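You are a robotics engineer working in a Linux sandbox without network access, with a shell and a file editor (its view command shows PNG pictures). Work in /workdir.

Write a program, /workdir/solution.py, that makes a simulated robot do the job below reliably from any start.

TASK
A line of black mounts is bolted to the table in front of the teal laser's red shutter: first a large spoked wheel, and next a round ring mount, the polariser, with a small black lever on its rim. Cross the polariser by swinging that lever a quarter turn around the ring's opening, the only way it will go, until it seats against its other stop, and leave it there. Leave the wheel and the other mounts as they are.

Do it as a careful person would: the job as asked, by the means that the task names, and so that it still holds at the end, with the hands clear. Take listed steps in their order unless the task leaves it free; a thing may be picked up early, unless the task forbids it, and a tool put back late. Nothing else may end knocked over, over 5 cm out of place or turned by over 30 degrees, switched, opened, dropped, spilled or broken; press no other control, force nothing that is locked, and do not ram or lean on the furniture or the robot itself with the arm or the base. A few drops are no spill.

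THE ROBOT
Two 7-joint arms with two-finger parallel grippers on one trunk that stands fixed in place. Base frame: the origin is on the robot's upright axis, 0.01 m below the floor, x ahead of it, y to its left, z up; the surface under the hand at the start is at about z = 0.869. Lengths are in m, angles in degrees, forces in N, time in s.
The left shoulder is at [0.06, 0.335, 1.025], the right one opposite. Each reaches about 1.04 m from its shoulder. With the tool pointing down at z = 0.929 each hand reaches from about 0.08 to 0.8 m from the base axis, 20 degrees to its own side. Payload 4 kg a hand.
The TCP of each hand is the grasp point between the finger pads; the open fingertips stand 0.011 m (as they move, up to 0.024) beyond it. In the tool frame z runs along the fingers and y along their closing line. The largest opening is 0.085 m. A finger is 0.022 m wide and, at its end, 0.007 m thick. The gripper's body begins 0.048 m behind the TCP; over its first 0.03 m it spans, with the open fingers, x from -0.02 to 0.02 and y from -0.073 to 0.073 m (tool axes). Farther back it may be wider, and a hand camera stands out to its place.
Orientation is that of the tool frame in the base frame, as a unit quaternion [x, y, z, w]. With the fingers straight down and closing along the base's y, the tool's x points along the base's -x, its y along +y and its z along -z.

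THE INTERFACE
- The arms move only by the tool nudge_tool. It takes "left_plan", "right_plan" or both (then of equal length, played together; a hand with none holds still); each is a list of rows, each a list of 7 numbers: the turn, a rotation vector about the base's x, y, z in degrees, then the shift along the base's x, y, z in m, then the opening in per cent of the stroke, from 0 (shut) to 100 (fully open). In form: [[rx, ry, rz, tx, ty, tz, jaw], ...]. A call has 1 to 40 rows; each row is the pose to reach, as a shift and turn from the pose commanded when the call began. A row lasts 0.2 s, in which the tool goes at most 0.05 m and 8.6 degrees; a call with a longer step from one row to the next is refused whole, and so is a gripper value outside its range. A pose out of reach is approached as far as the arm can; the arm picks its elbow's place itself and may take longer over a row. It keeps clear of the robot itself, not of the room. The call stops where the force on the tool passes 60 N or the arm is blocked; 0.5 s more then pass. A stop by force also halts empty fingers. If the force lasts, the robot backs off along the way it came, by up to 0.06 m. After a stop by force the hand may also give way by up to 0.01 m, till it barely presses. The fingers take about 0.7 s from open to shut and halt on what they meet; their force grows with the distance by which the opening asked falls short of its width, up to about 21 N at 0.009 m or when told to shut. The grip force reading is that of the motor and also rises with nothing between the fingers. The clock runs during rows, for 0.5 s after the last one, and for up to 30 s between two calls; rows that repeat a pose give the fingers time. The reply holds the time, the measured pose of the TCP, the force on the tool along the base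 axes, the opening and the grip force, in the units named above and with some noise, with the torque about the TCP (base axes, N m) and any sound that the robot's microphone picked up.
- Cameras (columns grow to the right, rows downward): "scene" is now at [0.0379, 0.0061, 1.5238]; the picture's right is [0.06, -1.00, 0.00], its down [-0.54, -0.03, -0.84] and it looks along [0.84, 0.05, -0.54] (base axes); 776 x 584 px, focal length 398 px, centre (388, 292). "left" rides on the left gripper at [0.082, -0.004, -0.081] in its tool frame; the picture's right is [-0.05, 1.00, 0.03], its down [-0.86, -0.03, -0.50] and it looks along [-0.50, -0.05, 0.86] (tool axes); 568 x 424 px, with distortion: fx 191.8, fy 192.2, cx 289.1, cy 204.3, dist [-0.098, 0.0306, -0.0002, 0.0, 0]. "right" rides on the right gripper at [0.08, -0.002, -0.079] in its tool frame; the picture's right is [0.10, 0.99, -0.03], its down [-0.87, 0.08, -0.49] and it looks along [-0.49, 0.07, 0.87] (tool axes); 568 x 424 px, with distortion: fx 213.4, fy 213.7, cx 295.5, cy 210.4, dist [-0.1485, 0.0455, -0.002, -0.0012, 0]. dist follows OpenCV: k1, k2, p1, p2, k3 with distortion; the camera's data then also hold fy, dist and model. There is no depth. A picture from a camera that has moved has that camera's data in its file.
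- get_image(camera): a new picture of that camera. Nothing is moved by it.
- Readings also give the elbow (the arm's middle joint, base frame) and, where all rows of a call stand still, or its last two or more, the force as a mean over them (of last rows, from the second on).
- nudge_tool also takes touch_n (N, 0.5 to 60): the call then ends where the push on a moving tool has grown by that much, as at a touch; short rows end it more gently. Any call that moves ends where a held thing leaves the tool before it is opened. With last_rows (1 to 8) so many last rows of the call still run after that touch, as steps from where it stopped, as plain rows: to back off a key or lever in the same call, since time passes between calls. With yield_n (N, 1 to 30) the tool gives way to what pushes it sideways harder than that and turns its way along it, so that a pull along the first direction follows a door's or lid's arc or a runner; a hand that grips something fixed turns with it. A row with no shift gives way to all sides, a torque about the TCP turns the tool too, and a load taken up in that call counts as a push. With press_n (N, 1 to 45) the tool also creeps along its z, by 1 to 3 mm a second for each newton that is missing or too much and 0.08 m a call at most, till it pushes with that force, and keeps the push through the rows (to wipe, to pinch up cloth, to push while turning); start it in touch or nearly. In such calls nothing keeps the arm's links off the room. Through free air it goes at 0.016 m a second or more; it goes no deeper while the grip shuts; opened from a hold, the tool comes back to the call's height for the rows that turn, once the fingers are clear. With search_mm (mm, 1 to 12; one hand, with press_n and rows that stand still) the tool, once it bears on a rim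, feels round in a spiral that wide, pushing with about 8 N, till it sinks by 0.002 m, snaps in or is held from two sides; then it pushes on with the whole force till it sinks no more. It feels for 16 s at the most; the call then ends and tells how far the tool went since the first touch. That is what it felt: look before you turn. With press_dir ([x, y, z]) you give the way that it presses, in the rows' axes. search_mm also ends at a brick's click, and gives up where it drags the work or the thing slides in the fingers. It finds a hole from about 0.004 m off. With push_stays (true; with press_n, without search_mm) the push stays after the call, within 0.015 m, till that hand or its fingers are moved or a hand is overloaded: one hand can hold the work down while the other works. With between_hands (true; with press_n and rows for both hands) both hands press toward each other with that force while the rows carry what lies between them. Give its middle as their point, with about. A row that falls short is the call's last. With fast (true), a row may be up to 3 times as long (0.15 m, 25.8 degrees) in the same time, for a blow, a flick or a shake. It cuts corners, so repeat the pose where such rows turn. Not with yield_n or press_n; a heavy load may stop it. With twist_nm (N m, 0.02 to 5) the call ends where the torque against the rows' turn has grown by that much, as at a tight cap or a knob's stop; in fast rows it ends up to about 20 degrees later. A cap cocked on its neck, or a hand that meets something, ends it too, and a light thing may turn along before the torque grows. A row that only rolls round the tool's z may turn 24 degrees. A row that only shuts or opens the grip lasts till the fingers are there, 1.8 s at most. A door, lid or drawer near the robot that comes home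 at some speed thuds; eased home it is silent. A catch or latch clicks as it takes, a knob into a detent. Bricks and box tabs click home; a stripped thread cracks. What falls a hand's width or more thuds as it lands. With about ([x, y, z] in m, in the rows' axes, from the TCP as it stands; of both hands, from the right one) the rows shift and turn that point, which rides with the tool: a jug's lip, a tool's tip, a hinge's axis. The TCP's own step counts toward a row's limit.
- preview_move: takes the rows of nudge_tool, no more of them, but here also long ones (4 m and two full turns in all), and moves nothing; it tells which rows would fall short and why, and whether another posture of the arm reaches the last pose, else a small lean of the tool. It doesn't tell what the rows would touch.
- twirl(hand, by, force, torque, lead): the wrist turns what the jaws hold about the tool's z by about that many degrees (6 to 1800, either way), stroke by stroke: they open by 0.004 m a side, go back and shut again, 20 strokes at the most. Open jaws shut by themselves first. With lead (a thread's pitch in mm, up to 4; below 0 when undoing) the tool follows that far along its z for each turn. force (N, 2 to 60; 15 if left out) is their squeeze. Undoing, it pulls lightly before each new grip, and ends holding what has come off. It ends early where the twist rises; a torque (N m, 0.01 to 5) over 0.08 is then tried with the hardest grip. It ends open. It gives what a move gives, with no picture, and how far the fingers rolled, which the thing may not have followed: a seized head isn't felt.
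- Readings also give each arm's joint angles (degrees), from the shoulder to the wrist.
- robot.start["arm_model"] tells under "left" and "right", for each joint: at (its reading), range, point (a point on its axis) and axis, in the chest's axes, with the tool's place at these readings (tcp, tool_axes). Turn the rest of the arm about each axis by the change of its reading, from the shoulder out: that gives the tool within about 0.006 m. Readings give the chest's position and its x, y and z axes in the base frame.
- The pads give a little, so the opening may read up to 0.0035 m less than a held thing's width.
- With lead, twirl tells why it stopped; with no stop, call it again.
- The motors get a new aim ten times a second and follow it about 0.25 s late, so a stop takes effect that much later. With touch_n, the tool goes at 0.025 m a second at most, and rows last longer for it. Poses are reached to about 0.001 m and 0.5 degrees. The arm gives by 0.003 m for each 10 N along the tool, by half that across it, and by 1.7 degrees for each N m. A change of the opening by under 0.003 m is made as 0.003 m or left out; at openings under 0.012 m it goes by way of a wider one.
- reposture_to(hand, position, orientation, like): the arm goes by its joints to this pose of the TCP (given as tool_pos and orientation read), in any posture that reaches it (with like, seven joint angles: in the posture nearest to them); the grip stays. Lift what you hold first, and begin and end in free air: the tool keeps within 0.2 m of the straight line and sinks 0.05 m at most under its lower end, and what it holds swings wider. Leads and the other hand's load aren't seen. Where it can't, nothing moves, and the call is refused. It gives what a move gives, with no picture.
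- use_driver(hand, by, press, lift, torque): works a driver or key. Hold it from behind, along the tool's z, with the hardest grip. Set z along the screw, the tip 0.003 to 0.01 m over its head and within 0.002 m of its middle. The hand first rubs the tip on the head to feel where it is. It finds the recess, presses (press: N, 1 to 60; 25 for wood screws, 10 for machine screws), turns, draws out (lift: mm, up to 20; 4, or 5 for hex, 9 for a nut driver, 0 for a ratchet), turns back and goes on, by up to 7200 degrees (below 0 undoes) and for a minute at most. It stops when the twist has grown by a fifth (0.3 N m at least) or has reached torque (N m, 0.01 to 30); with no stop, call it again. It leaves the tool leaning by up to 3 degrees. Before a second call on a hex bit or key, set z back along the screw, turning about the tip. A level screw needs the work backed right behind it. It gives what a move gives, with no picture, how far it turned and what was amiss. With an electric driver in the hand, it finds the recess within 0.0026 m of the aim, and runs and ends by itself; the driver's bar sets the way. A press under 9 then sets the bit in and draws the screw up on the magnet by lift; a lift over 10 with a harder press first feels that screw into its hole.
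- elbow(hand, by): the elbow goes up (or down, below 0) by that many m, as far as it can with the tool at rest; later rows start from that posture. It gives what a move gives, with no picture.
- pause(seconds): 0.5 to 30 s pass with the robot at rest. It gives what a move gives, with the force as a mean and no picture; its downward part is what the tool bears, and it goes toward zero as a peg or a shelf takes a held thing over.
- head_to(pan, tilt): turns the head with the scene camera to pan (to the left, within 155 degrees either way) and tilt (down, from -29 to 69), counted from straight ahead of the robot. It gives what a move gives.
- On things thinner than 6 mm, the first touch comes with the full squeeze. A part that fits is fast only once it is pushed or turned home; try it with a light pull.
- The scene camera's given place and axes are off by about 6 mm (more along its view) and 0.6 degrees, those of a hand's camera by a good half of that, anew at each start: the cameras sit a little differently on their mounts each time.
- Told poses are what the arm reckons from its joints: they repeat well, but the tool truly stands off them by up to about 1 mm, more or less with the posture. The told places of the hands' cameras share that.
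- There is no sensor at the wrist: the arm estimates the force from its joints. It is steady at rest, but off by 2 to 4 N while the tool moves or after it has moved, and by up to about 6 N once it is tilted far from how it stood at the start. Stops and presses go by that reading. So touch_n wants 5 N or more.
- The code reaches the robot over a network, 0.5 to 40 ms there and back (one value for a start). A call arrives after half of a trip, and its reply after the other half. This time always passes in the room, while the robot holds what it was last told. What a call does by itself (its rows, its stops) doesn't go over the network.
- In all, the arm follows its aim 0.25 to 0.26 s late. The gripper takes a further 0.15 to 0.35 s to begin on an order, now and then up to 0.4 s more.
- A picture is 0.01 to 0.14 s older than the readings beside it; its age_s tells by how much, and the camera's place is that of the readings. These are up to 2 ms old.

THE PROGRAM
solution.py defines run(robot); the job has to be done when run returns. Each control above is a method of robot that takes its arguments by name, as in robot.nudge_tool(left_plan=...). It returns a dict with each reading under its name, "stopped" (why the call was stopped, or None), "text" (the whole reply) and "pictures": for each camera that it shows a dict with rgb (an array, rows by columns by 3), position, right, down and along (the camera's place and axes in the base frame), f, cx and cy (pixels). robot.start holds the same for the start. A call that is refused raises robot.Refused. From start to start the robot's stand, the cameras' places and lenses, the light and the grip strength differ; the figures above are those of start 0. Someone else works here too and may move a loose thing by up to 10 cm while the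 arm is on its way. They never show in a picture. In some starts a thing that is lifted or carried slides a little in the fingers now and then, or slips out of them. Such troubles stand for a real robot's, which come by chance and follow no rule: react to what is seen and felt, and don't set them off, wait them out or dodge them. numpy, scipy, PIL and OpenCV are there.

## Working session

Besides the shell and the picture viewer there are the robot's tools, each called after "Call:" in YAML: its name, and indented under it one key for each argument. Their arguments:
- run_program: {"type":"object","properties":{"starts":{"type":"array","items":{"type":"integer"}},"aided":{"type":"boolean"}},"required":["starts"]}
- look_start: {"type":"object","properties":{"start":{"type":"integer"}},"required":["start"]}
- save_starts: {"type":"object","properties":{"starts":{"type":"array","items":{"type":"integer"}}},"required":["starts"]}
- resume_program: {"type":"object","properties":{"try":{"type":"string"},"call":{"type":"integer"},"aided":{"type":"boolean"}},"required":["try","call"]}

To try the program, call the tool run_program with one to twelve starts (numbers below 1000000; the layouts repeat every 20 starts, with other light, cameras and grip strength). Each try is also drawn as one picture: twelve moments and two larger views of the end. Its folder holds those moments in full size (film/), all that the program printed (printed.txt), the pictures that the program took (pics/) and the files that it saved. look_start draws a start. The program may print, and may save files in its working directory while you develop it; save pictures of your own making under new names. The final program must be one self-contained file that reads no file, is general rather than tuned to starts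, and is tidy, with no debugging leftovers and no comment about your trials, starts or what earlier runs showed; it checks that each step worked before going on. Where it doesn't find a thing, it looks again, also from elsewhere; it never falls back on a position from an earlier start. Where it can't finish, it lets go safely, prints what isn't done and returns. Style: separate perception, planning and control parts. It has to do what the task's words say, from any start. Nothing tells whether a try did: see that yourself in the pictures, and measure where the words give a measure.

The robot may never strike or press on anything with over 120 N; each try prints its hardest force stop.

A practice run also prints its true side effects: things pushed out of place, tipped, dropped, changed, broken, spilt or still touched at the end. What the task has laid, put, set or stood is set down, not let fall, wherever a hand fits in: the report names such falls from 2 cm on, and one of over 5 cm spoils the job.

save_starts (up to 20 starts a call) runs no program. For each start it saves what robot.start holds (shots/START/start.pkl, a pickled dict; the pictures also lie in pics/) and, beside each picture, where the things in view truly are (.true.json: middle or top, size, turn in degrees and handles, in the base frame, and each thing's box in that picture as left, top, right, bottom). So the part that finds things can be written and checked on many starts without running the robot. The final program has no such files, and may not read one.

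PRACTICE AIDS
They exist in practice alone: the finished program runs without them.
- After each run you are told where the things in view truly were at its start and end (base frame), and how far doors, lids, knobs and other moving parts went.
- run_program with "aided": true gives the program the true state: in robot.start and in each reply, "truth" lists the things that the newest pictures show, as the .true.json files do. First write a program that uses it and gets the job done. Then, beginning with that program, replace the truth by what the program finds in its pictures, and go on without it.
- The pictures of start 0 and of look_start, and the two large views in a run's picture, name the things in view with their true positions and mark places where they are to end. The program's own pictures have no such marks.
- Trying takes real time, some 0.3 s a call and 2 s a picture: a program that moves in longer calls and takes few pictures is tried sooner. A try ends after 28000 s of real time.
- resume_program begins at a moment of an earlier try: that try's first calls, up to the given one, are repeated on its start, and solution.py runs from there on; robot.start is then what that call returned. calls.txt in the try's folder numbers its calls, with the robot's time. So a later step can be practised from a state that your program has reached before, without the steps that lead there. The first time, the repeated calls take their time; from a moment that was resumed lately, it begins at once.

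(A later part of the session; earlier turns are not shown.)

```bash
cd /workdir && wc solution.py && cat solution.py
```

```text
  615  3060 26818 solution.py
"""Cross the polariser: swing its lever from upright to its stop on the robot's side.

The red shutter on the teal laser tells where the line of mounts runs. A drawn model of the
polariser is matched to pictures from the right hand's camera. The hand takes the lever's knob
at a slant, so that a pad bears behind it, and turns with it until the stop is felt.
Lengths are in m and angles in degrees unless a comment says otherwise.
"""
import copy
import itertools
from dataclasses import dataclass, replace

import cv2
import numpy as np
from scipy.ndimage import map_coordinates
from scipy.spatial.transform import Rotation

UP = np.array([0.0, 0.0, 1.0])
CROSSED = 90.0


class Trouble(Exception):
    """A step did not work."""


# ----------------------------------------------------------------------------- geometry

def unit(vector):
    return vector / np.linalg.norm(vector)


def heading(yaw, dip=0.0):
    """Unit vector that points yaw to the left of straight ahead and dip below level."""
    yaw, dip = np.radians([yaw, dip])
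    return np.array([np.cos(dip) * np.cos(yaw), np.cos(dip) * np.sin(yaw), -np.sin(dip)])


@dataclass
class Pose:
    """Place and orientation of a tool."""
    position: np.ndarray
    rotation: Rotation

    def point(self, in_tool):
        return self.position + self.rotation.apply(in_tool)

    def shifted(self, shift):
        return Pose(self.position + shift, self.rotation)

    def backed(self, distance):
        return Pose(self.point([0, 0, -distance]), self.rotation)


@dataclass
class Polariser:
    pivot: np.ndarray       # middle of the ring
    yaw: float = 0.0        # heading of the ring's plane
    radius: float = 0.057   # from the pivot to the middle of the knob
    angle: float = 0.0      # of the lever, from upright toward the robot

    def radial(self, angle):
        return heading(self.yaw, -90 - angle)

    def tangent(self, angle):
        return self.radial(angle + 90)

    def knob(self, angle):
        return self.pivot + self.radius * self.radial(angle)


def box(xs, ys, zs):
    return np.array(list(itertools.product(xs, ys, zs)), float)


def rod(radius, y, zs):
    """Points on the end circles of an upright cylinder."""
    turn = np.linspace(0, 2 * np.pi, 32, endpoint=False)
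    return np.vstack([np.c_[radius * np.cos(turn), y + radius * np.sin(turn), np.full(32, z)]
                      for z in zs])


def disc(radius, ys):
    """Points on the end circles of a cylinder around the beam."""
    return rod(radius, 0, ys)[:, [0, 2, 1]]


# --------------------------------------------------------------------------- perception

# Convex parts from back to front, each with its brightness relative to the table. They are in
# mm from the pivot for a lever of MODEL_RADIUS: x away from the robot, y toward the laser, z up.
MODEL_RADIUS = 57.0
MOUNT_PARTS = [
    (box((-15, 15), (-28, 50), (-95, -84.5)), 0.5),       # foot
    (rod(4.2, 36, (-84.5, -81)), 1.7),                    # far bolt
    (rod(12, 11, (-84.5, -52)), 0.35),                    # post holder
    (rod(12, 11, (-52,)), 0.7),                           # its top
    (rod(4.2, -14, (-84.5, -81)), 1.7),                   # near bolt
    (box((-29.5, 29.5), (6, 15.5), (-29.5, 29.5)), 0.7),  # plate
    (box((-29.5, 29.5), (6,), (-29.5, 29.5)), 0.6),       # its face
    (disc(22.3, (-4.4, 4.4)), 2.3),                       # ring
    (disc(22.3, (-4.4,)), 1.6),                           # its face
    (disc(10, (-4.4,)), 1.0),                             # its opening
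]
LEVER_PARTS = [
    (rod(2.4, 0, (22.3, 48)), 1.0),                       # stem
    (rod(5.3, 0, (48, 66)), 0.3),                         # knob
    (rod(5.3, 0, (66,)), 0.7),                            # its end
]
KNOB_WIDTH = 11.0 / MODEL_RADIUS  # as a share of the lever's radius

# In the tool frame of the open hand: the fingers' light edge strips, and the room they hide.
FINGER_STRIPS = [box((0.011,), (side * 0.0446, side * 0.0496), (-0.0265, 0.0085))
                 for side in (-1, 1)]
FINGER_BULKS = [box((-0.015, 0.015), (side * 0.039, side * 0.075), (-0.045, 0.014))
                for side in (-1, 1)]
SUBPIXELS = 4
LEAST_LIKENESS = 0.45


class View:
    """A picture with its camera; tool is the pose of the hand that carries the camera."""

    def __init__(self, picture, tool=None):
        self.tool = tool
        self.rgb = np.asarray(picture["rgb"], np.float32)
        self.grey = cv2.GaussianBlur(self.rgb.mean(axis=2), (0, 0), 0.8)
        self.position = np.array(picture["position"], float)
        self.axes = np.array([picture[name] for name in ("right", "down", "along")], float)
        self.focal = np.array([picture["f"], picture.get("fy", picture["f"])], float)
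        self.centre = np.array([picture["cx"], picture["cy"]], float)
        self.dist = np.array(picture.get("dist", np.zeros(5)), float)

    def distort(self, flat):
        k1, k2, p1, p2, k3 = self.dist
        x, y = flat[..., 0], flat[..., 1]
        r2 = x * x + y * y
        gain = 1 + r2 * (k1 + r2 * (k2 + r2 * k3))
        return np.stack([x * gain + 2 * p1 * x * y + p2 * (r2 + 2 * x * x),
                         y * gain + 2 * p2 * x * y + p1 * (r2 + 2 * y * y)], axis=-1)

    def project(self, points):
        seen = (points - self.position) @ self.axes.T
        flat = seen[..., :2] / np.maximum(seen[..., 2:], 0.01)
        return self.centre + self.focal * self.distort(np.clip(flat, -3, 3))

    def ray(self, pixel):
        flat = wanted = (pixel - self.centre) / self.focal
        for _ in range(30):
            flat = flat + 0.5 * (wanted - self.distort(flat))
        return unit(np.append(flat, 1) @ self.axes)

    def remounted(self, offset):
        """The same view with the camera moved on its hand by offset (tool axes)."""
        view = copy.copy(self)
        view.position = self.position + self.tool.rotation.apply(offset)
        return view

    def clutter(self):
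        """Mask of the fingers and of white surfaces, which the model does not explain."""
        white = (self.grey > 0.75 * np.percentile(self.grey, 97)).astype(np.uint8)
        mask = cv2.dilate(cv2.erode(white, np.ones((3, 3))), np.ones((9, 9)))
        for bulk in FINGER_BULKS:
            outline = self.project(self.tool.point(bulk)).astype(np.int32)
            cv2.fillConvexPoly(mask, cv2.convexHull(outline), 1)
        return mask > 0


class Patch:
    """The window of a view around some convex parts, for comparing it with drawings of them."""

    def __init__(self, view, parts, margin, ignore=None):
        pixels = view.project(np.vstack(parts))
        size = view.grey.shape[::-1]
        self.view = view
        self.corner = np.clip(pixels.min(axis=0) - margin, 0, size).astype(int)
        far = np.clip(pixels.max(axis=0) + margin, 0, size).astype(int)
        window = np.s_[self.corner[1]:far[1], self.corner[0]:far[0]]
        grey = view.grey[window]
        self.used = np.ones(grey.shape, bool) if ignore is None else ~ignore[window]
        if self.used.sum() < 100:
            raise Trouble("the camera does not show the place that was aimed at")
        self.values = grey[self.used] / max(np.median(grey[self.used]), 1.0)

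    def draw(self, parts, shades):
        """Soft drawing of the parts; shades holds the background's brightness, then theirs."""
        rows, columns = self.used.shape
        canvas = np.full((rows * SUBPIXELS, columns * SUBPIXELS), shades[0], np.float32)
        for part, shade in zip(parts, shades[1:]):
            pixels = (self.view.project(part) - self.corner + 0.5) * SUBPIXELS - 0.5
            outline = cv2.convexHull(np.round(16 * pixels).astype(np.int32))
            cv2.fillConvexPoly(canvas, outline, float(shade), shift=4)
        small = cv2.resize(canvas, (columns, rows), interpolation=cv2.INTER_AREA)
        return cv2.GaussianBlur(small, (0, 0), 1.2)

    def best_shades(self, parts):
        each = np.eye(len(parts) + 1)
        cover = np.array([self.draw(parts, shades)[self.used] for shades in each])
        return 1 + np.linalg.solve(cover @ cover.T + each, cover @ (self.values - 1))

    def misfit(self, parts, shades):
        return self.draw(parts, shades)[self.used] - self.values

    def likeness(self, parts, shades):
        drawing = tone(self.draw(parts, shades)[self.used])
        return float(np.nan_to_num(np.corrcoef(drawing, tone(self.values))[0, 1]))


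def tone(brightness):
    """Relative brightness on a scale where black and bright parts count about alike."""
    return np.log(np.clip(brightness, 0.3, 2.5)).astype(np.float32)


def model_of(polariser):
    """The polariser's parts in the base frame, and their usual shades."""
    place = Rotation.from_euler("z", polariser.yaw, degrees=True)
    swung = place * Rotation.from_euler("y", -polariser.angle, degrees=True)
    turned = [place.apply(points) for points, _ in MOUNT_PARTS]
    turned += [swung.apply(points) for points, _ in LEVER_PARTS]
    parts = [polariser.pivot + points * polariser.radius / MODEL_RADIUS for points in turned]
    return parts, [1.0] + [shade for _, shade in MOUNT_PARTS + LEVER_PARTS]


def fit_drawing(patches, parts_of, values, probes, rounds=12):
    """Robust Gauss-Newton: the values for which parts_of(values) matches the patches best."""
    def misfit(trial, shades):
        parts = parts_of(trial)
        return np.concatenate([patch.misfit(parts, own) for patch, own in zip(patches, shades)])

    for _ in range(rounds):
        shades = [patch.best_shades(parts_of(values)) for patch in patches]
        error = misfit(values, shades)
        slopes = np.array([(misfit(values + probe, shades) - misfit(values - probe, shades)) / 2
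                           for probe in np.diag(probes)])
        weighted = slopes / (1 + (error / 0.5) ** 2)
        step = np.linalg.solve(weighted @ slopes.T + 0.01 * np.eye(len(values)), weighted @ error)
        values = values - 1.2 * step * probes
    return values


def camera_offset(views):
    """How far the hand's camera sits off its told place, from the fingers in its pictures."""
    view = copy.copy(views[0])
    view.grey = np.median([other.grey for other in views], axis=0)

    def strips(offset):
        return [view.tool.point(strip - offset) for strip in FINGER_STRIPS]

    def contrast(offset):
        total = 0.0
        for inner_root, inner_tip, outer_root, _ in strips(offset):
            across = np.multiply.outer([-0.7, 0.5, 1.7], outer_root - inner_root)
            pixels = view.project(np.linspace(inner_root, inner_tip, 12)[:, None] + across)
            inner, middle, outer = np.log(8 + map_coordinates(view.grey, pixels.T[::-1], order=1))
            total += np.sum(middle - np.maximum(inner, outer))
        return total

    rough = max(box(*[np.linspace(-0.014, 0.014, 15)] * 3), key=contrast)
    patches = [Patch(view, [strip], 8) for strip in strips(rough)]
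    offset = fit_drawing(patches, strips, rough, np.full(3, 0.0003))
    if min(patch.likeness(strips(offset), [1.0, 2.5, 2.5]) for patch in patches) < 0.25:
        raise Trouble("the fingers were not made out in the hand's pictures")
    return offset


def shutter_rays(view):
    """Rays through the red spots that have teal beside them."""
    cast = np.median((view.rgb + 1) / (view.rgb.mean(axis=2, keepdims=True) + 1), axis=(0, 1))
    smooth = cv2.GaussianBlur(view.rgb / cast, (0, 0), 0.8)
    hue, saturation, value = cv2.split(cv2.cvtColor(smooth / 255, cv2.COLOR_RGB2HSV))
    red = ((hue < 14) | (hue > 340)) & (saturation > 0.4) & (value > 0.2)
    teal = (abs(hue - 190) < 18) & (saturation > 0.3) & (value > 0.1)
    reach = int(0.14 * view.focal[0])
    teal_share = cv2.blur(teal.astype(np.float32), (reach, reach))
    _, _, stats, spots = cv2.connectedComponentsWithStats(red.astype(np.uint8))
    return [view.ray(spot) for spot, area in zip(spots[1:], stats[1:, cv2.CC_STAT_AREA])
            if area >= 5 and teal_share[int(spot[1]), int(spot[0])] > 0.04]


def find_shutter(first, second):
    """The place where two views agree on the laser's shutter, or None."""
    best, least_gap = None, 0.04
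    for a, b in itertools.product(shutter_rays(first), shutter_rays(second)):
        ranges = np.linalg.lstsq(np.c_[a, -b], second.position - first.position, rcond=None)[0]
        on_a, on_b = first.position + ranges[0] * a, second.position + ranges[1] * b
        gap = np.linalg.norm(on_a - on_b)
        if gap < least_gap and 0.2 < ranges.min() and ranges.max() < 1.6:
            best, least_gap = (on_a + on_b) / 2, gap
    return best


def search_polariser(views, around):
    """The best match of the model in all views within a hand's length of around, or None."""
    spread = [np.arange(-half, half, 0.003) for half in (0.1, 0.1, 0.05)]
    places = around + box(*spread)
    best, best_score = None, LEAST_LIKENESS
    scenes = []
    for view in views:
        clutter = view.clutter()
        table = cv2.medianBlur(np.where(clutter, np.percentile(view.grey, 30), view.grey)
                               .astype(np.uint8), 101)
        scene = np.where(clutter, np.float32(0), tone(view.grey / np.maximum(table, 1)))
        scenes.append((view, scene, view.project(places) - view.project(around)))
    for radius in (0.048, 0.053, 0.058, 0.064, 0.071):
        parts, shades = model_of(Polariser(around, radius=radius))
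        scores = np.zeros(len(places))
        for view, scene, shifts in scenes:
            patch = Patch(view, parts, 3)
            match = cv2.matchTemplate(scene, tone(patch.draw(parts, shades)), cv2.TM_CCOEFF_NORMED)
            scores += map_coordinates(match, (patch.corner + shifts).T[::-1], order=1) / len(views)
        if scores.max() > best_score:
            best, best_score = Polariser(places[scores.argmax()], radius=radius), scores.max()
    return best


def patches_around(views, polariser):
    """Patches that hold the mount and the whole sweep of its lever."""
    parts = [part for angle in (-10, 45, 100)
             for part in model_of(replace(polariser, angle=angle))[0]]
    return [Patch(view, parts, 8, view.clutter()) for view in views]


def likeness(patches, polariser):
    model = model_of(polariser)
    return np.mean([patch.likeness(*model) for patch in patches])


def read_lever(views, polariser):
    """The polariser with its lever at the angle that the views show."""
    patches = patches_around(views, polariser)
    trials = [replace(polariser, angle=angle) for angle in np.arange(-10.0, 101.0)]
    return max(trials, key=lambda trial: likeness(patches, trial))


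def measure_polariser(views, rough):
    """Fit the place, heading, size and lever angle of a polariser that is known roughly."""
    def polariser_of(values):
        return Polariser(values[:3], values[3], values[4], rough.angle)

    rough = read_lever(views, rough)
    patches = patches_around(views, rough)
    values = fit_drawing(patches, lambda trial: model_of(polariser_of(trial))[0],
                         np.r_[rough.pivot, rough.yaw, rough.radius],
                         np.array([0.0004, 0.0004, 0.0004, 0.8, 0.0004]))
    polariser = read_lever(views, polariser_of(values))
    if likeness(patches, polariser) < LEAST_LIKENESS:
        raise Trouble("what was found does not look like the polariser")
    return polariser


# ----------------------------------------------------------------------------- planning

LEFT_REST = (0.36, 0.42)                        # out of the way of the right arm and the head
REACHING_POSTURE = [0, 20, 0, 105, 45, -40, -40]  # elbow up, with room for the wrist to roll
SURVEYS = [((0.62, -0.22), 25, 5), ((0.60, -0.05), 35, 20), ((0.58, -0.35), 30, -10)]
ALONG_BEAM = (0.31, 0.23, 0.39, 0.47)           # distances from the shutter to look at in turn
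CLOSE_LOOKS = [(45, 10, 40), (40, 14, -60), (55, 12, 0)]  # yaw, dip and roll of the hand
KNOB_DEPTH = 0.012                              # of the held knob beyond the TCP
STAND_OFF = 0.04


def attitude(yaw, dip, roll=0.0):
    """Fingers along heading(yaw, dip), the camera on top and then rolled to the right."""
    return Rotation.from_euler("ZYZ", [yaw, 90 + dip, 180 + roll], degrees=True)


def search_poses(around):
    """Two poses well above the mounts that show a place from either side."""
    return [Pose(around - 0.18 * heading(yaw) + 0.12 * UP, attitude(yaw, 12, roll))
            for yaw, roll in ((35, -35), (48, 20))]


def close_poses(polariser, looks):
    """Poses just short of the lever and above it."""
    target = np.append(polariser.knob(polariser.angle / 3)[:2], polariser.knob(0)[2] + 0.005)
    return [Pose(target, attitude(polariser.yaw + yaw, dip, roll)).backed(0.065)
            for yaw, dip, roll in looks]


def grip_pose(polariser, slant, angle):
    """Hold on the knob from the ring's free side, with the pads flat along the lever."""
    along = heading(polariser.yaw + slant, np.interp(angle, (0, CROSSED), (14, 24)))
    radial = polariser.radial(angle)
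    outward = unit(radial - (radial @ along) * along)
    rotation = Rotation.from_matrix(np.c_[outward, np.cross(along, outward), along])
    return Pose(polariser.knob(angle) + 0.001 * radial, rotation).backed(KNOB_DEPTH)


def choose_slant(polariser, start):
    """The greatest slant in reach: the greater it is, the more squarely the pad pushes."""
    arm = start["arm_model"]["right"]
    shoulder, elbow, wrist = np.array(arm["point"])[[1, 3, 5]]
    reach = np.linalg.norm(elbow - shoulder) + np.linalg.norm(wrist - elbow) - 0.015
    hand = np.linalg.norm(arm["tcp"] - wrist)
    shoulder = start["chest position"] + shoulder @ np.array(start["chest axes"])
    for slant in range(62, 20, -1):
        pose = grip_pose(polariser, slant, polariser.angle)
        if np.linalg.norm(pose.backed(hand).position - shoulder) < reach:
            return slant
    raise Trouble("the lever is out of reach")


def held_angle(polariser, pose, near):
    """The lever's angle at which its knob lies midway between the pads."""
    closing = pose.rotation.apply([0, 1, 0])
    angle = near
    for _ in range(4):
        off = (pose.position - polariser.knob(angle)) @ closing
        angle += np.degrees(off / (polariser.radius * polariser.tangent(angle) @ closing))
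    return angle


# ------------------------------------------------------------------------------ control

OPEN, AJAR, SHUT = 100, 45, 0
STROKE = 5.0         # of the lever in one call
MOST_PUSH = 45.0     # N
RESTING_LEAD = 0.022  # a call that ends with the aim much farther ahead counts as blocked
ATTEMPTS = 3


class Arm:
    """Moves one hand to poses in the base frame and keeps its latest readings."""

    def __init__(self, robot, side):
        self.robot, self.side, self.reply = robot, side, robot.start
        self.aim = self.pose
        self.jaw = OPEN

    def read(self, name):
        return np.array(self.reply[f"{self.side}_{name}"], float)

    @property
    def pose(self):
        return Pose(self.read("tool_pos"), Rotation.from_quat(self.read("orientation")))

    def follow(self, poses, **options):
        rows = [[*(pose.rotation * self.aim.rotation.inv()).as_rotvec(degrees=True),
                 *(pose.position - self.aim.position), self.jaw] for pose in poses]
        self.reply = self.robot.nudge_tool(**{f"{self.side}_plan": rows}, **options)
        if self.reply["stopped"]:
            self.aim = self.pose
            raise Trouble(self.reply["stopped"])
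        self.aim = poses[-1]

    def glide(self, goal, pace=0.03, **options):
        """Go straight toward goal, by about pace in a row."""
        shift = goal.position - self.aim.position
        turn = (goal.rotation * self.aim.rotation.inv()).as_rotvec()
        count = min(int(max(np.linalg.norm(shift) / pace, np.linalg.norm(turn) / 0.11)) + 1, 40)
        self.follow([Pose(self.aim.position + share * shift,
                          Rotation.from_rotvec(share * turn) * self.aim.rotation)
                     for share in np.arange(1, count + 1) / count], **options)

    def move(self, goal, pace=0.03, **options):
        """Glide through free air, and check the arrival."""
        self.glide(goal, pace, **options)
        if (np.linalg.norm(self.pose.position - goal.position) > 0.005
                or (self.pose.rotation * goal.rotation.inv()).magnitude() > 0.05):
            self.aim = self.pose
            raise Trouble(f"the {self.side} hand fell short of its pose")

    def reposture(self, goal):
        self.reply = self.robot.reposture_to(
            hand=self.side, position=list(goal.position),
            orientation=list(goal.rotation.as_quat()), like=REACHING_POSTURE)
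        if self.reply["stopped"]:
            self.aim = self.pose
            raise Trouble(self.reply["stopped"])
        self.aim = goal

    def raise_elbow(self):
        self.reply = self.robot.elbow(hand=self.side, by=0.15)

    def set_jaw(self, jaw):
        self.jaw = jaw
        self.follow([self.aim])

    def look(self):
        return View(self.robot.get_image(camera=self.side)["pictures"][self.side], self.pose)

    def look_from(self, poses):
        views = []
        for pose in poses:
            self.move(pose)
            views.append(self.look())
        return views


def locate_shutter(robot, arm):
    """Look with the head and the hand, from several places if need be."""
    height = arm.pose.position[2]
    for place, yaw, pan in SURVEYS:
        try:
            arm.reposture(Pose(np.append(place, height), attitude(yaw, 10)))
        except robot.Refused:
            continue
        robot.head_to(pan=pan, tilt=32)
        scene = View(robot.get_image(camera="scene")["pictures"]["scene"])
        shutter = find_shutter(scene, arm.look())
        if shutter is not None and height - 0.35 < shutter[2] < height:
            return shutter
    raise Trouble("the laser's shutter was not found")


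def locate_polariser(arm, shutter):
    """Search along the beam, then measure from close by. Gives the camera's offset too."""
    for distance in ALONG_BEAM:
        around = shutter + [-0.03, -distance, -0.05]
        try:
            views = arm.look_from(search_poses(around))
            rough = search_polariser(views, around)
            if rough is None:
                continue
            views += arm.look_from(close_poses(rough, CLOSE_LOOKS))
            offset = camera_offset(views)
            views = [view.remounted(offset) for view in views]
            rough = search_polariser(views, rough.pivot)
            if rough is not None:
                return measure_polariser(views, rough), offset
        except Trouble as trouble:
            print(f"Looking again: {trouble}.")
            arm.move(arm.aim.shifted(0.03 * UP))
    raise Trouble("the polariser was not found")


def take_knob(arm, polariser, slant):
    grip = grip_pose(polariser, slant, np.clip(polariser.angle, 0, CROSSED))
    before = grip.backed(STAND_OFF)
    arm.jaw = AJAR
    arm.move(before.shifted((polariser.knob(0)[2] + 0.02 - before.position[2]) * UP))
    arm.raise_elbow()
    arm.move(before, 0.015)
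    arm.move(grip, 0.005, touch_n=10)
    arm.set_jaw(SHUT)
    if not 0.7 < arm.read("gripper_width") / (KNOB_WIDTH * polariser.radius) < 1.5:
        raise Trouble("the fingers did not close on the knob")


def swing_to_stop(arm, polariser, slant):
    """Turn the held lever stroke by stroke until more push no longer moves it.

    The arm gives under a stiff lever, so the aim leads the knob along its way by what the
    strokes have fallen short so far.
    """
    angle = held_angle(polariser, arm.pose, polariser.angle)
    lead, has_moved, stalls = 0.0, False, 0
    for _ in range(50):
        goal = angle + STROKE
        pose, way = grip_pose(polariser, slant, goal), polariser.tangent(goal)
        eased = max(lead - RESTING_LEAD, 0.0)
        arm.follow([pose.shifted(lead * way)] * 3 + [pose.shifted((lead - eased) * way)])
        if arm.read("gripper_width") < 0.6 * KNOB_WIDTH * polariser.radius:
            raise Trouble("the knob slipped out of the fingers")
        gain = held_angle(polariser, arm.pose, angle) - angle
        angle += gain
        lead += np.radians(STROKE - gain) * polariser.radius
        has_moved = has_moved or gain > 0.5 * STROKE
        stalls = stalls + 1 if has_moved and gain < 0.3 * STROKE else 0
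        push = -arm.read("contact_force") @ way * (lead / (lead - eased) if eased else 1.0)
        if angle > CROSSED - 8 and (stalls >= 2 or push > MOST_PUSH):
            return
        if push > MOST_PUSH:
            raise Trouble(f"the lever sticks at {angle:.0f} degrees")
        if angle > CROSSED + 15:
            break
    raise Trouble("the lever's stop was not felt")


def let_go(arm):
    """Take off nearly all of the push, open, and draw the hand back and up."""
    strain = arm.aim.position - arm.pose.position
    arm.glide(arm.pose.shifted(strain * 0.002 / max(np.linalg.norm(strain), 0.002)), 0.008)
    arm.set_jaw(AJAR)
    arm.move(arm.pose.backed(STAND_OFF), 0.008)
    arm.move(arm.aim.backed(0.01).shifted(0.06 * UP))
    arm.set_jaw(OPEN)


def cross_polariser(robot, arm, polariser, offset):
    """Swing the lever until its stop has been felt and it is seen to stay there."""
    for _ in range(ATTEMPTS):
        slant = choose_slant(polariser, robot.start)
        try:
            take_knob(arm, polariser, slant)
            swing_to_stop(arm, polariser, slant)
            polariser, seated = replace(polariser, angle=CROSSED), True
        except Trouble as trouble:
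            print(f"Letting go to look again: {trouble}.")
            seated = False
        let_go(arm)
        views = arm.look_from(close_poses(polariser, CLOSE_LOOKS))
        polariser = measure_polariser([view.remounted(offset) for view in views], polariser)
        if seated and polariser.angle > CROSSED - 6:
            return polariser.angle
    raise Trouble(f"the lever stands at {polariser.angle:.0f} degrees and may not be seated")


def withdraw(arm):
    if arm.jaw != OPEN:
        let_go(arm)
    arm.move(arm.aim.backed(0.05).shifted(0.06 * UP))


def run(robot):
    arm, idle = Arm(robot, "right"), Arm(robot, "left")
    try:
        idle.move(Pose(np.append(LEFT_REST, idle.pose.position[2]), idle.pose.rotation))
        polariser, offset = locate_polariser(arm, locate_shutter(robot, arm))
        angle = cross_polariser(robot, arm, polariser, offset)
        print(f"The polariser is crossed: its lever is on the stop, seen at {angle:.0f} degrees.")
    except (Trouble, robot.Refused) as trouble:
        print(f"Crossing the polariser is not done: {trouble}.")
    try:
        withdraw(arm)
    except (Trouble, robot.Refused) as trouble:
        print(f"The hand could not be drawn clear: {trouble}.")
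```

Call:
run_program:
  starts: [0,209,210]

```text
start 0: the program ran to its end; ended at 92 s after 58 calls; force stops 0; side effects: none; picture: runs/014_start0/film.png
truly, at the start (base frame, m): polariser lever middle [0.88, -0.051, 0.973], turned to 0.0 degrees (shut 0.0, open 90.0); long steel post middle [0.616, 0.123, 0.919], turned -81.0 degrees; short steel post middle [0.663, 0.154, 0.907], turned -124.0 degrees; laser safety glasses middle [0.66, 0.31, 0.892], turned -59.0 degrees; blue glass filter middle [0.62, 0.005, 0.898], turned -144.0 degrees; red glass filter middle [0.647, 0.025, 0.898], turned -144.0 degrees; grey glass filter middle [0.674, 0.044, 0.898], turned -144.0 degrees; filter rack middle [0.652, 0.028, 0.881], turned -144.0 degrees; beam viewing card middle [0.543, -0.163, 0.869], turned -35.0 degrees
truly, at the end (base frame, m): polariser lever middle [0.871, -0.051, 0.964], turned to 90.0 degrees (shut 0.0, open 90.0); post holder thumbscrew middle [0.713, -0.124, 0.916], turned to 0.0 degrees (shut 0.0, open 360.0); flip beam block middle [0.949, -0.32, 0.946], turned to 90.0 degrees (shut 0.0, open 90.0); hex key middle [0.666, -0.271, 0.871], turned 5.0 degrees; filter wheel middle [0.882, 0.121, 0.991], turned to 0.0 degrees (shut 0.0, open 270.0); red glass filter middle [0.647, 0.025, 0.898], turned -144.0 degrees; grey glass filter middle [0.674, 0.044, 0.898], turned -144.0 degrees; blue glass filter middle [0.62, 0.005, 0.898], turned -144.0 degrees; filter rack middle [0.652, 0.028, 0.881], turned -144.0 degrees; beam viewing card middle [0.543, -0.163, 0.869], turned -35.0 degrees; lint-free wipe middle [1.033, -0.02, 0.869], its own corners [[0.934, 0.018, 0.869], [0.934, 0.018, 0.87], [1.125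, 0.033, 0.87], [1.125, 0.033, 0.869]], 52% lying open; long steel post middle [0.616, 0.123, 0.919], turned -81.0 degrees; laser safety glasses middle [0.66, 0.31, 0.892], turned -59.0 degrees; short steel post middle [0.663, 0.154, 0.907], turned -124.0 degrees; power meter middle [0.686, -0.467, 0.909], turned -90.0 degrees; sensor lead middle [0.842, -0.497, 0.898]
truly, parts that move: polariser lever turns from 0 (shut) to 90 (open) degrees: 0 at the start, 0 to 90 on the way, 90 at the end; post holder thumbscrew turns from 0 (shut) to 360 (open) degrees: 0 at the start, 0 to 0 on the way, 0 at the end; meter on key slides from 0 (shut) to 1 (open) mm: -0 at the start, -0 to -0 on the way, -0 at the end; meter zero key slides from 0 (shut) to 1 (open) mm: -0 at the start, -0 to -0 on the way, -0 at the end; flip beam block turns from 0 (shut) to 90 (open) degrees: 90 at the start, 90 to 90 on the way, 90 at the end; filter wheel turns from 0 (shut) to 270 (open) degrees: 0 at the start, 0 to 0 on the way, 0 at the end; beam shutter turns from 0 (shut) to 70 (open) degrees: -0 at the start, -0 to -0 on the way, -0 at the end
The polariser is crossed: its lever is on the stop, seen at 92 degrees.

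start 209: the program ran to its end; ended at 85 s after 53 calls; force stops 0; side effects: none; picture: runs/014_start209/film.png
truly, at the start (base frame, m): polariser lever middle [0.912, -0.077, 0.954], turned to 0.0 degrees (shut 0.0, open 90.0); long steel post middle [0.604, 0.169, 0.9], turned -94.0 degrees; short steel post middle [0.68, 0.16, 0.888], turned -135.0 degrees; laser safety glasses middle [0.668, 0.295, 0.873], turned -120.0 degrees; grey glass filter middle [0.676, 0.003, 0.879], turned -103.0 degrees; red glass filter middle [0.668, -0.029, 0.879], turned -103.0 degrees; filter rack middle [0.67, -0.024, 0.862], turned -103.0 degrees; blue glass filter middle [0.661, -0.062, 0.879], turned -103.0 degrees
truly, at the end (base frame, m): polariser lever middle [0.903, -0.077, 0.945], turned to 90.0 degrees (shut 0.0, open 90.0); post holder thumbscrew middle [0.745, -0.151, 0.897], turned to 0.0 degrees (shut 0.0, open 360.0); blue glass filter middle [0.661, -0.062, 0.879], turned -103.0 degrees; red glass filter middle [0.668, -0.029, 0.879], turned -103.0 degrees; filter wheel middle [0.914, 0.094, 0.971], turned to 0.0 degrees (shut 0.0, open 270.0); grey glass filter middle [0.676, 0.003, 0.879], turned -103.0 degrees; filter rack middle [0.67, -0.024, 0.862], turned -103.0 degrees; hex key middle [0.681, -0.35, 0.852], turned 19.0 degrees; beam viewing card middle [0.595, -0.187, 0.85], turned -71.0 degrees; lint-free wipe middle [1.065, -0.046, 0.85], its own corners [[0.966, -0.008, 0.85], [0.966, -0.009, 0.851], [1.156, 0.007, 0.85], [1.156, 0.007, 0.85]], 52% lying open; laser safety glasses middle [0.668, 0.295, 0.873], turned -120.0 degrees; power meter middle [0.719, -0.493, 0.89], turned -90.0 degrees; long steel post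 middle [0.604, 0.169, 0.9], turned -94.0 degrees; short steel post middle [0.68, 0.16, 0.888], turned -135.0 degrees; screw dish middle [1.152, -0.261, 0.87], turned -120.0 degrees; sensor lead middle [0.872, -0.524, 0.879]
truly, parts that move: polariser lever turns from 0 (shut) to 90 (open) degrees: 0 at the start, 0 to 90 on the way, 90 at the end; post holder thumbscrew turns from 0 (shut) to 360 (open) degrees: 0 at the start, 0 to 0 on the way, 0 at the end; flip beam block turns from 0 (shut) to 90 (open) degrees: 90 at the start, 90 to 90 on the way, 90 at the end; filter wheel turns from 0 (shut) to 270 (open) degrees: 0 at the start, 0 to 0 on the way, 0 at the end; meter on key slides from 0 (shut) to 1 (open) mm: -0 at the start, -0 to -0 on the way, -0 at the end; beam shutter turns from 0 (shut) to 70 (open) degrees: -0 at the start, -0 to -0 on the way, -0 at the end; laser power knob turns from 0 (shut) to 270 (open) degrees: 135 at the start, 135 to 135 on the way, 135 at the end
The polariser is crossed: its lever is on the stop, seen at 93 degrees.

start 210: the program ran to its end; ended at 90 s after 58 calls; force stops 0; side effects: none; picture: runs/014_start210/film.png
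truly, at the start (base frame, m): polariser lever middle [0.888, 0.074, 0.943], turned to 0.0 degrees (shut 0.0, open 90.0); long steel post middle [0.628, 0.199, 0.89], turned -52.0 degrees; laser safety glasses middle [0.632, 0.417, 0.864], turned -69.0 degrees; short steel post middle [0.706, 0.195, 0.878], turned -40.0 degrees; beam viewing card middle [0.637, -0.16, 0.841], turned -111.0 degrees
truly, at the end (base frame, m): polariser lever middle [0.879, 0.074, 0.934], turned to 90.0 degrees (shut 0.0, open 90.0); post holder thumbscrew middle [0.732, -0.014, 0.888], turned to 0.0 degrees (shut 0.0, open 360.0); blue glass filter middle [0.771, 0.069, 0.87], turned -42.0 degrees; red glass filter middle [0.747, 0.091, 0.87], turned -42.0 degrees; grey glass filter middle [0.722, 0.113, 0.87], turned -42.0 degrees; filter rack middle [0.743, 0.095, 0.853], turned -42.0 degrees; flip beam block middle [0.983, -0.181, 0.917], turned to 90.0 degrees (shut 0.0, open 90.0); hex key middle [0.71, -0.166, 0.843], turned 0.0 degrees; filter wheel middle [0.871, 0.242, 0.961], turned to 0.0 degrees (shut 0.0, open 270.0); short steel post middle [0.706, 0.195, 0.878], turned -40.0 degrees; beam viewing card middle [0.637, -0.16, 0.841], turned -111.0 degrees; long steel post middle [0.628, 0.199, 0.89], turned -52.0 degrees; lint-free wipe middle [1.034, 0.12, 0.841], its own corners [[0.933, 0.147, 0.841], [0.933, 0.147, 0.842], [1.117, 0.181, 0.842], [1.117, 0.181, 0.841]], 52% lying open; laser safety glasses middle [0.632, 0.417, 0.864], turned -69.0 degrees; power meter middle [0.741, -0.352, 0.881], turned -84.0 degrees; screw dish middle [1.127, -0.15, 0.861], turned -93.0 degrees
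truly, parts that move: polariser lever turns from 0 (shut) to 90 (open) degrees: 0 at the start, 0 to 90 on the way, 90 at the end; meter on key slides from 0 (shut) to 1 (open) mm: -0 at the start, -0 to -0 on the way, -0 at the end; meter zero key slides from 0 (shut) to 1 (open) mm: -0 at the start, -0 to -0 on the way, -0 at the end; post holder thumbscrew turns from 0 (shut) to 360 (open) degrees: 0 at the start, 0 to 0 on the way, 0 at the end; flip beam block turns from 0 (shut) to 90 (open) degrees: 90 at the start, 90 to 90 on the way, 90 at the end; filter wheel turns from 0 (shut) to 270 (open) degrees: 0 at the start, 0 to 0 on the way, 0 at the end; beam shutter turns from 0 (shut) to 70 (open) degrees: -0 at the start, -0 to -0 on the way, -0 at the end
The polariser is crossed: its lever is on the stop, seen at 91 degrees.
```

View /workdir/runs/014_start0/film.png

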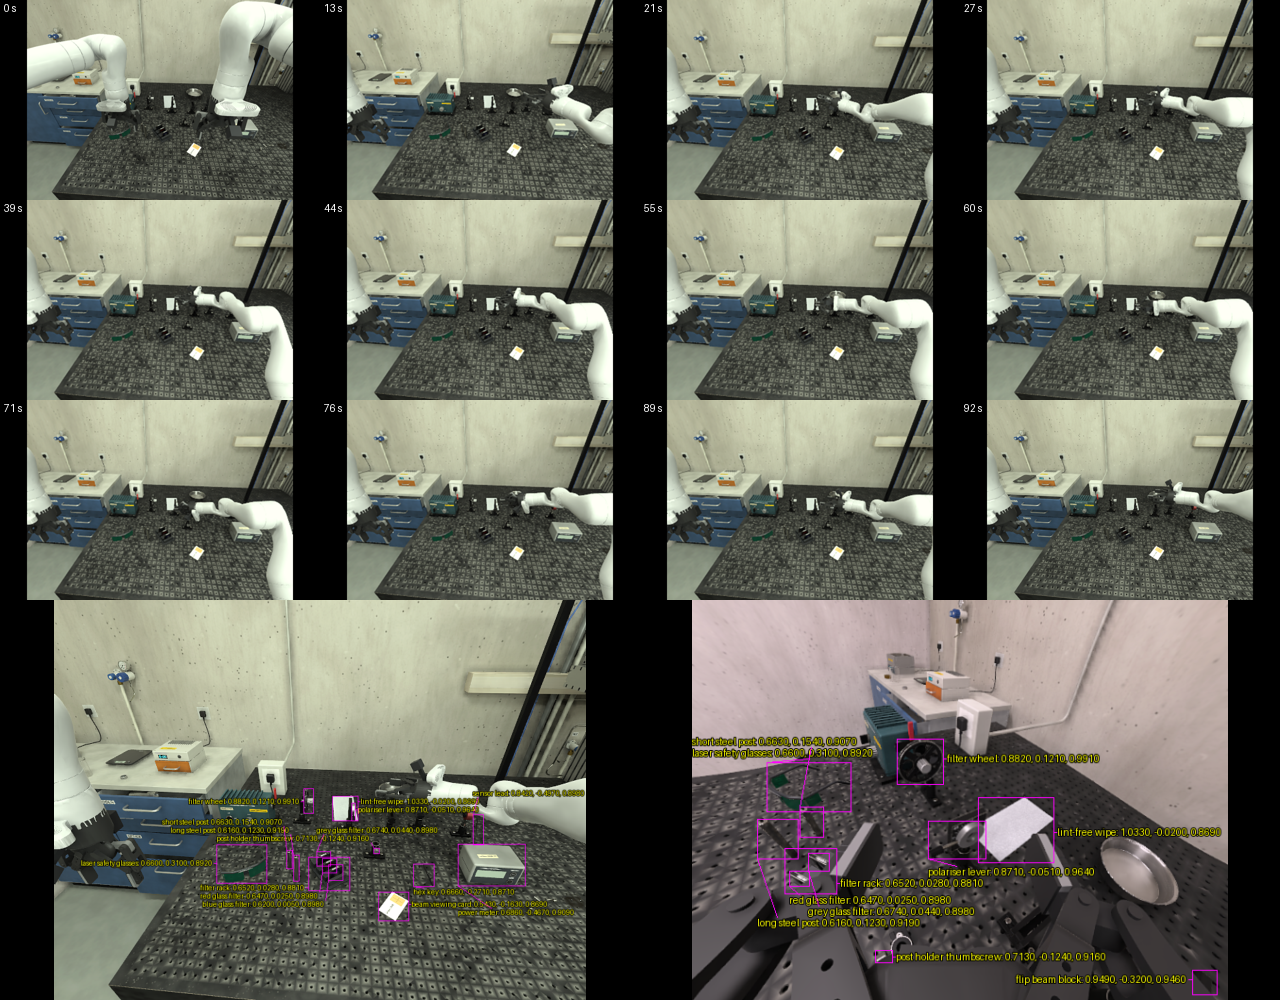

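```bash
cd /workdir && cat runs/014_start0/calls.txt | cut -c1-220; ls runs/014_start0 runs/014_start0/pics
```

```text
1 3.2 s nudge_tool
2 13.3 s reposture_to
3 14.3 s head_to
4 14.4 s get_image
5 14.4 s get_image
6 16.7 s nudge_tool
7 16.7 s get_image
8 19.0 s nudge_tool
9 19.1 s get_image
10 20.8 s nudge_tool
11 20.8 s get_image
12 24.5 s nudge_tool
13 24.6 s get_image
14 27.1 s nudge_tool
15 27.1 s get_image
16 31.0 s nudge_tool
17 31.9 s elbow
18 32.6 s nudge_tool
19 34.9 s nudge_tool
20 36.2 s nudge_tool
21 37.6 s nudge_tool
22 38.9 s nudge_tool
23 40.2 s nudge_tool
24 41.6 s nudge_tool
25 42.9 s nudge_tool
26 44.2 s nudge_tool
27 45.6 s nudge_tool
28 46.9 s nudge_tool
29 48.2 s nudge_tool
30 49.6 s nudge_tool
31 50.9 s nudge_tool
32 52.2 s nudge_tool
33 53.6 s nudge_tool
34 54.9 s nudge_tool
35 56.2 s nudge_tool
36 57.6 s nudge_tool
37 58.9 s nudge_tool
38 60.2 s nudge_tool
39 61.6 s nudge_tool
40 62.9 s nudge_tool
41 64.2 s nudge_tool
42 65.5 s nudge_tool
43 66.9 s nudge_tool
44 68.2 s nudge_tool
45 69.5 s nudge_tool
46 70.9 s nudge_tool
47 72.0 s nudge_tool
48 73.3 s nudge_tool
49 74.9 s nudge_tool
50 76.0 s nudge_tool
51 77.3 s nudge_tool
52 82.9 s nudge_tool
53 82.9 s get_image
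54 86.7 s nudge_tool
55 86.7 s get_image
56 89.2 s nudge_tool
57 89.2 s get_image
58 91.6 s nudge_tool
runs/014_start0:
calls.txt
film
film.png
pics
printed.txt
solution.py

runs/014_start0/pics:
000_left.json
000_left.png
000_right.json
000_right.png
000_scene.json
000_scene.png
005_scene.json
005_scene.png
006_right.json
006_right.png
008_right.json
008_right.png
010_right.json
010_right.png
013_right.json
013_right.png
015_right.json
015_right.png
018_right.json
018_right.png
066_right.json
066_right.png
068_right.json
068_right.png
071_right.json
071_right.png
```

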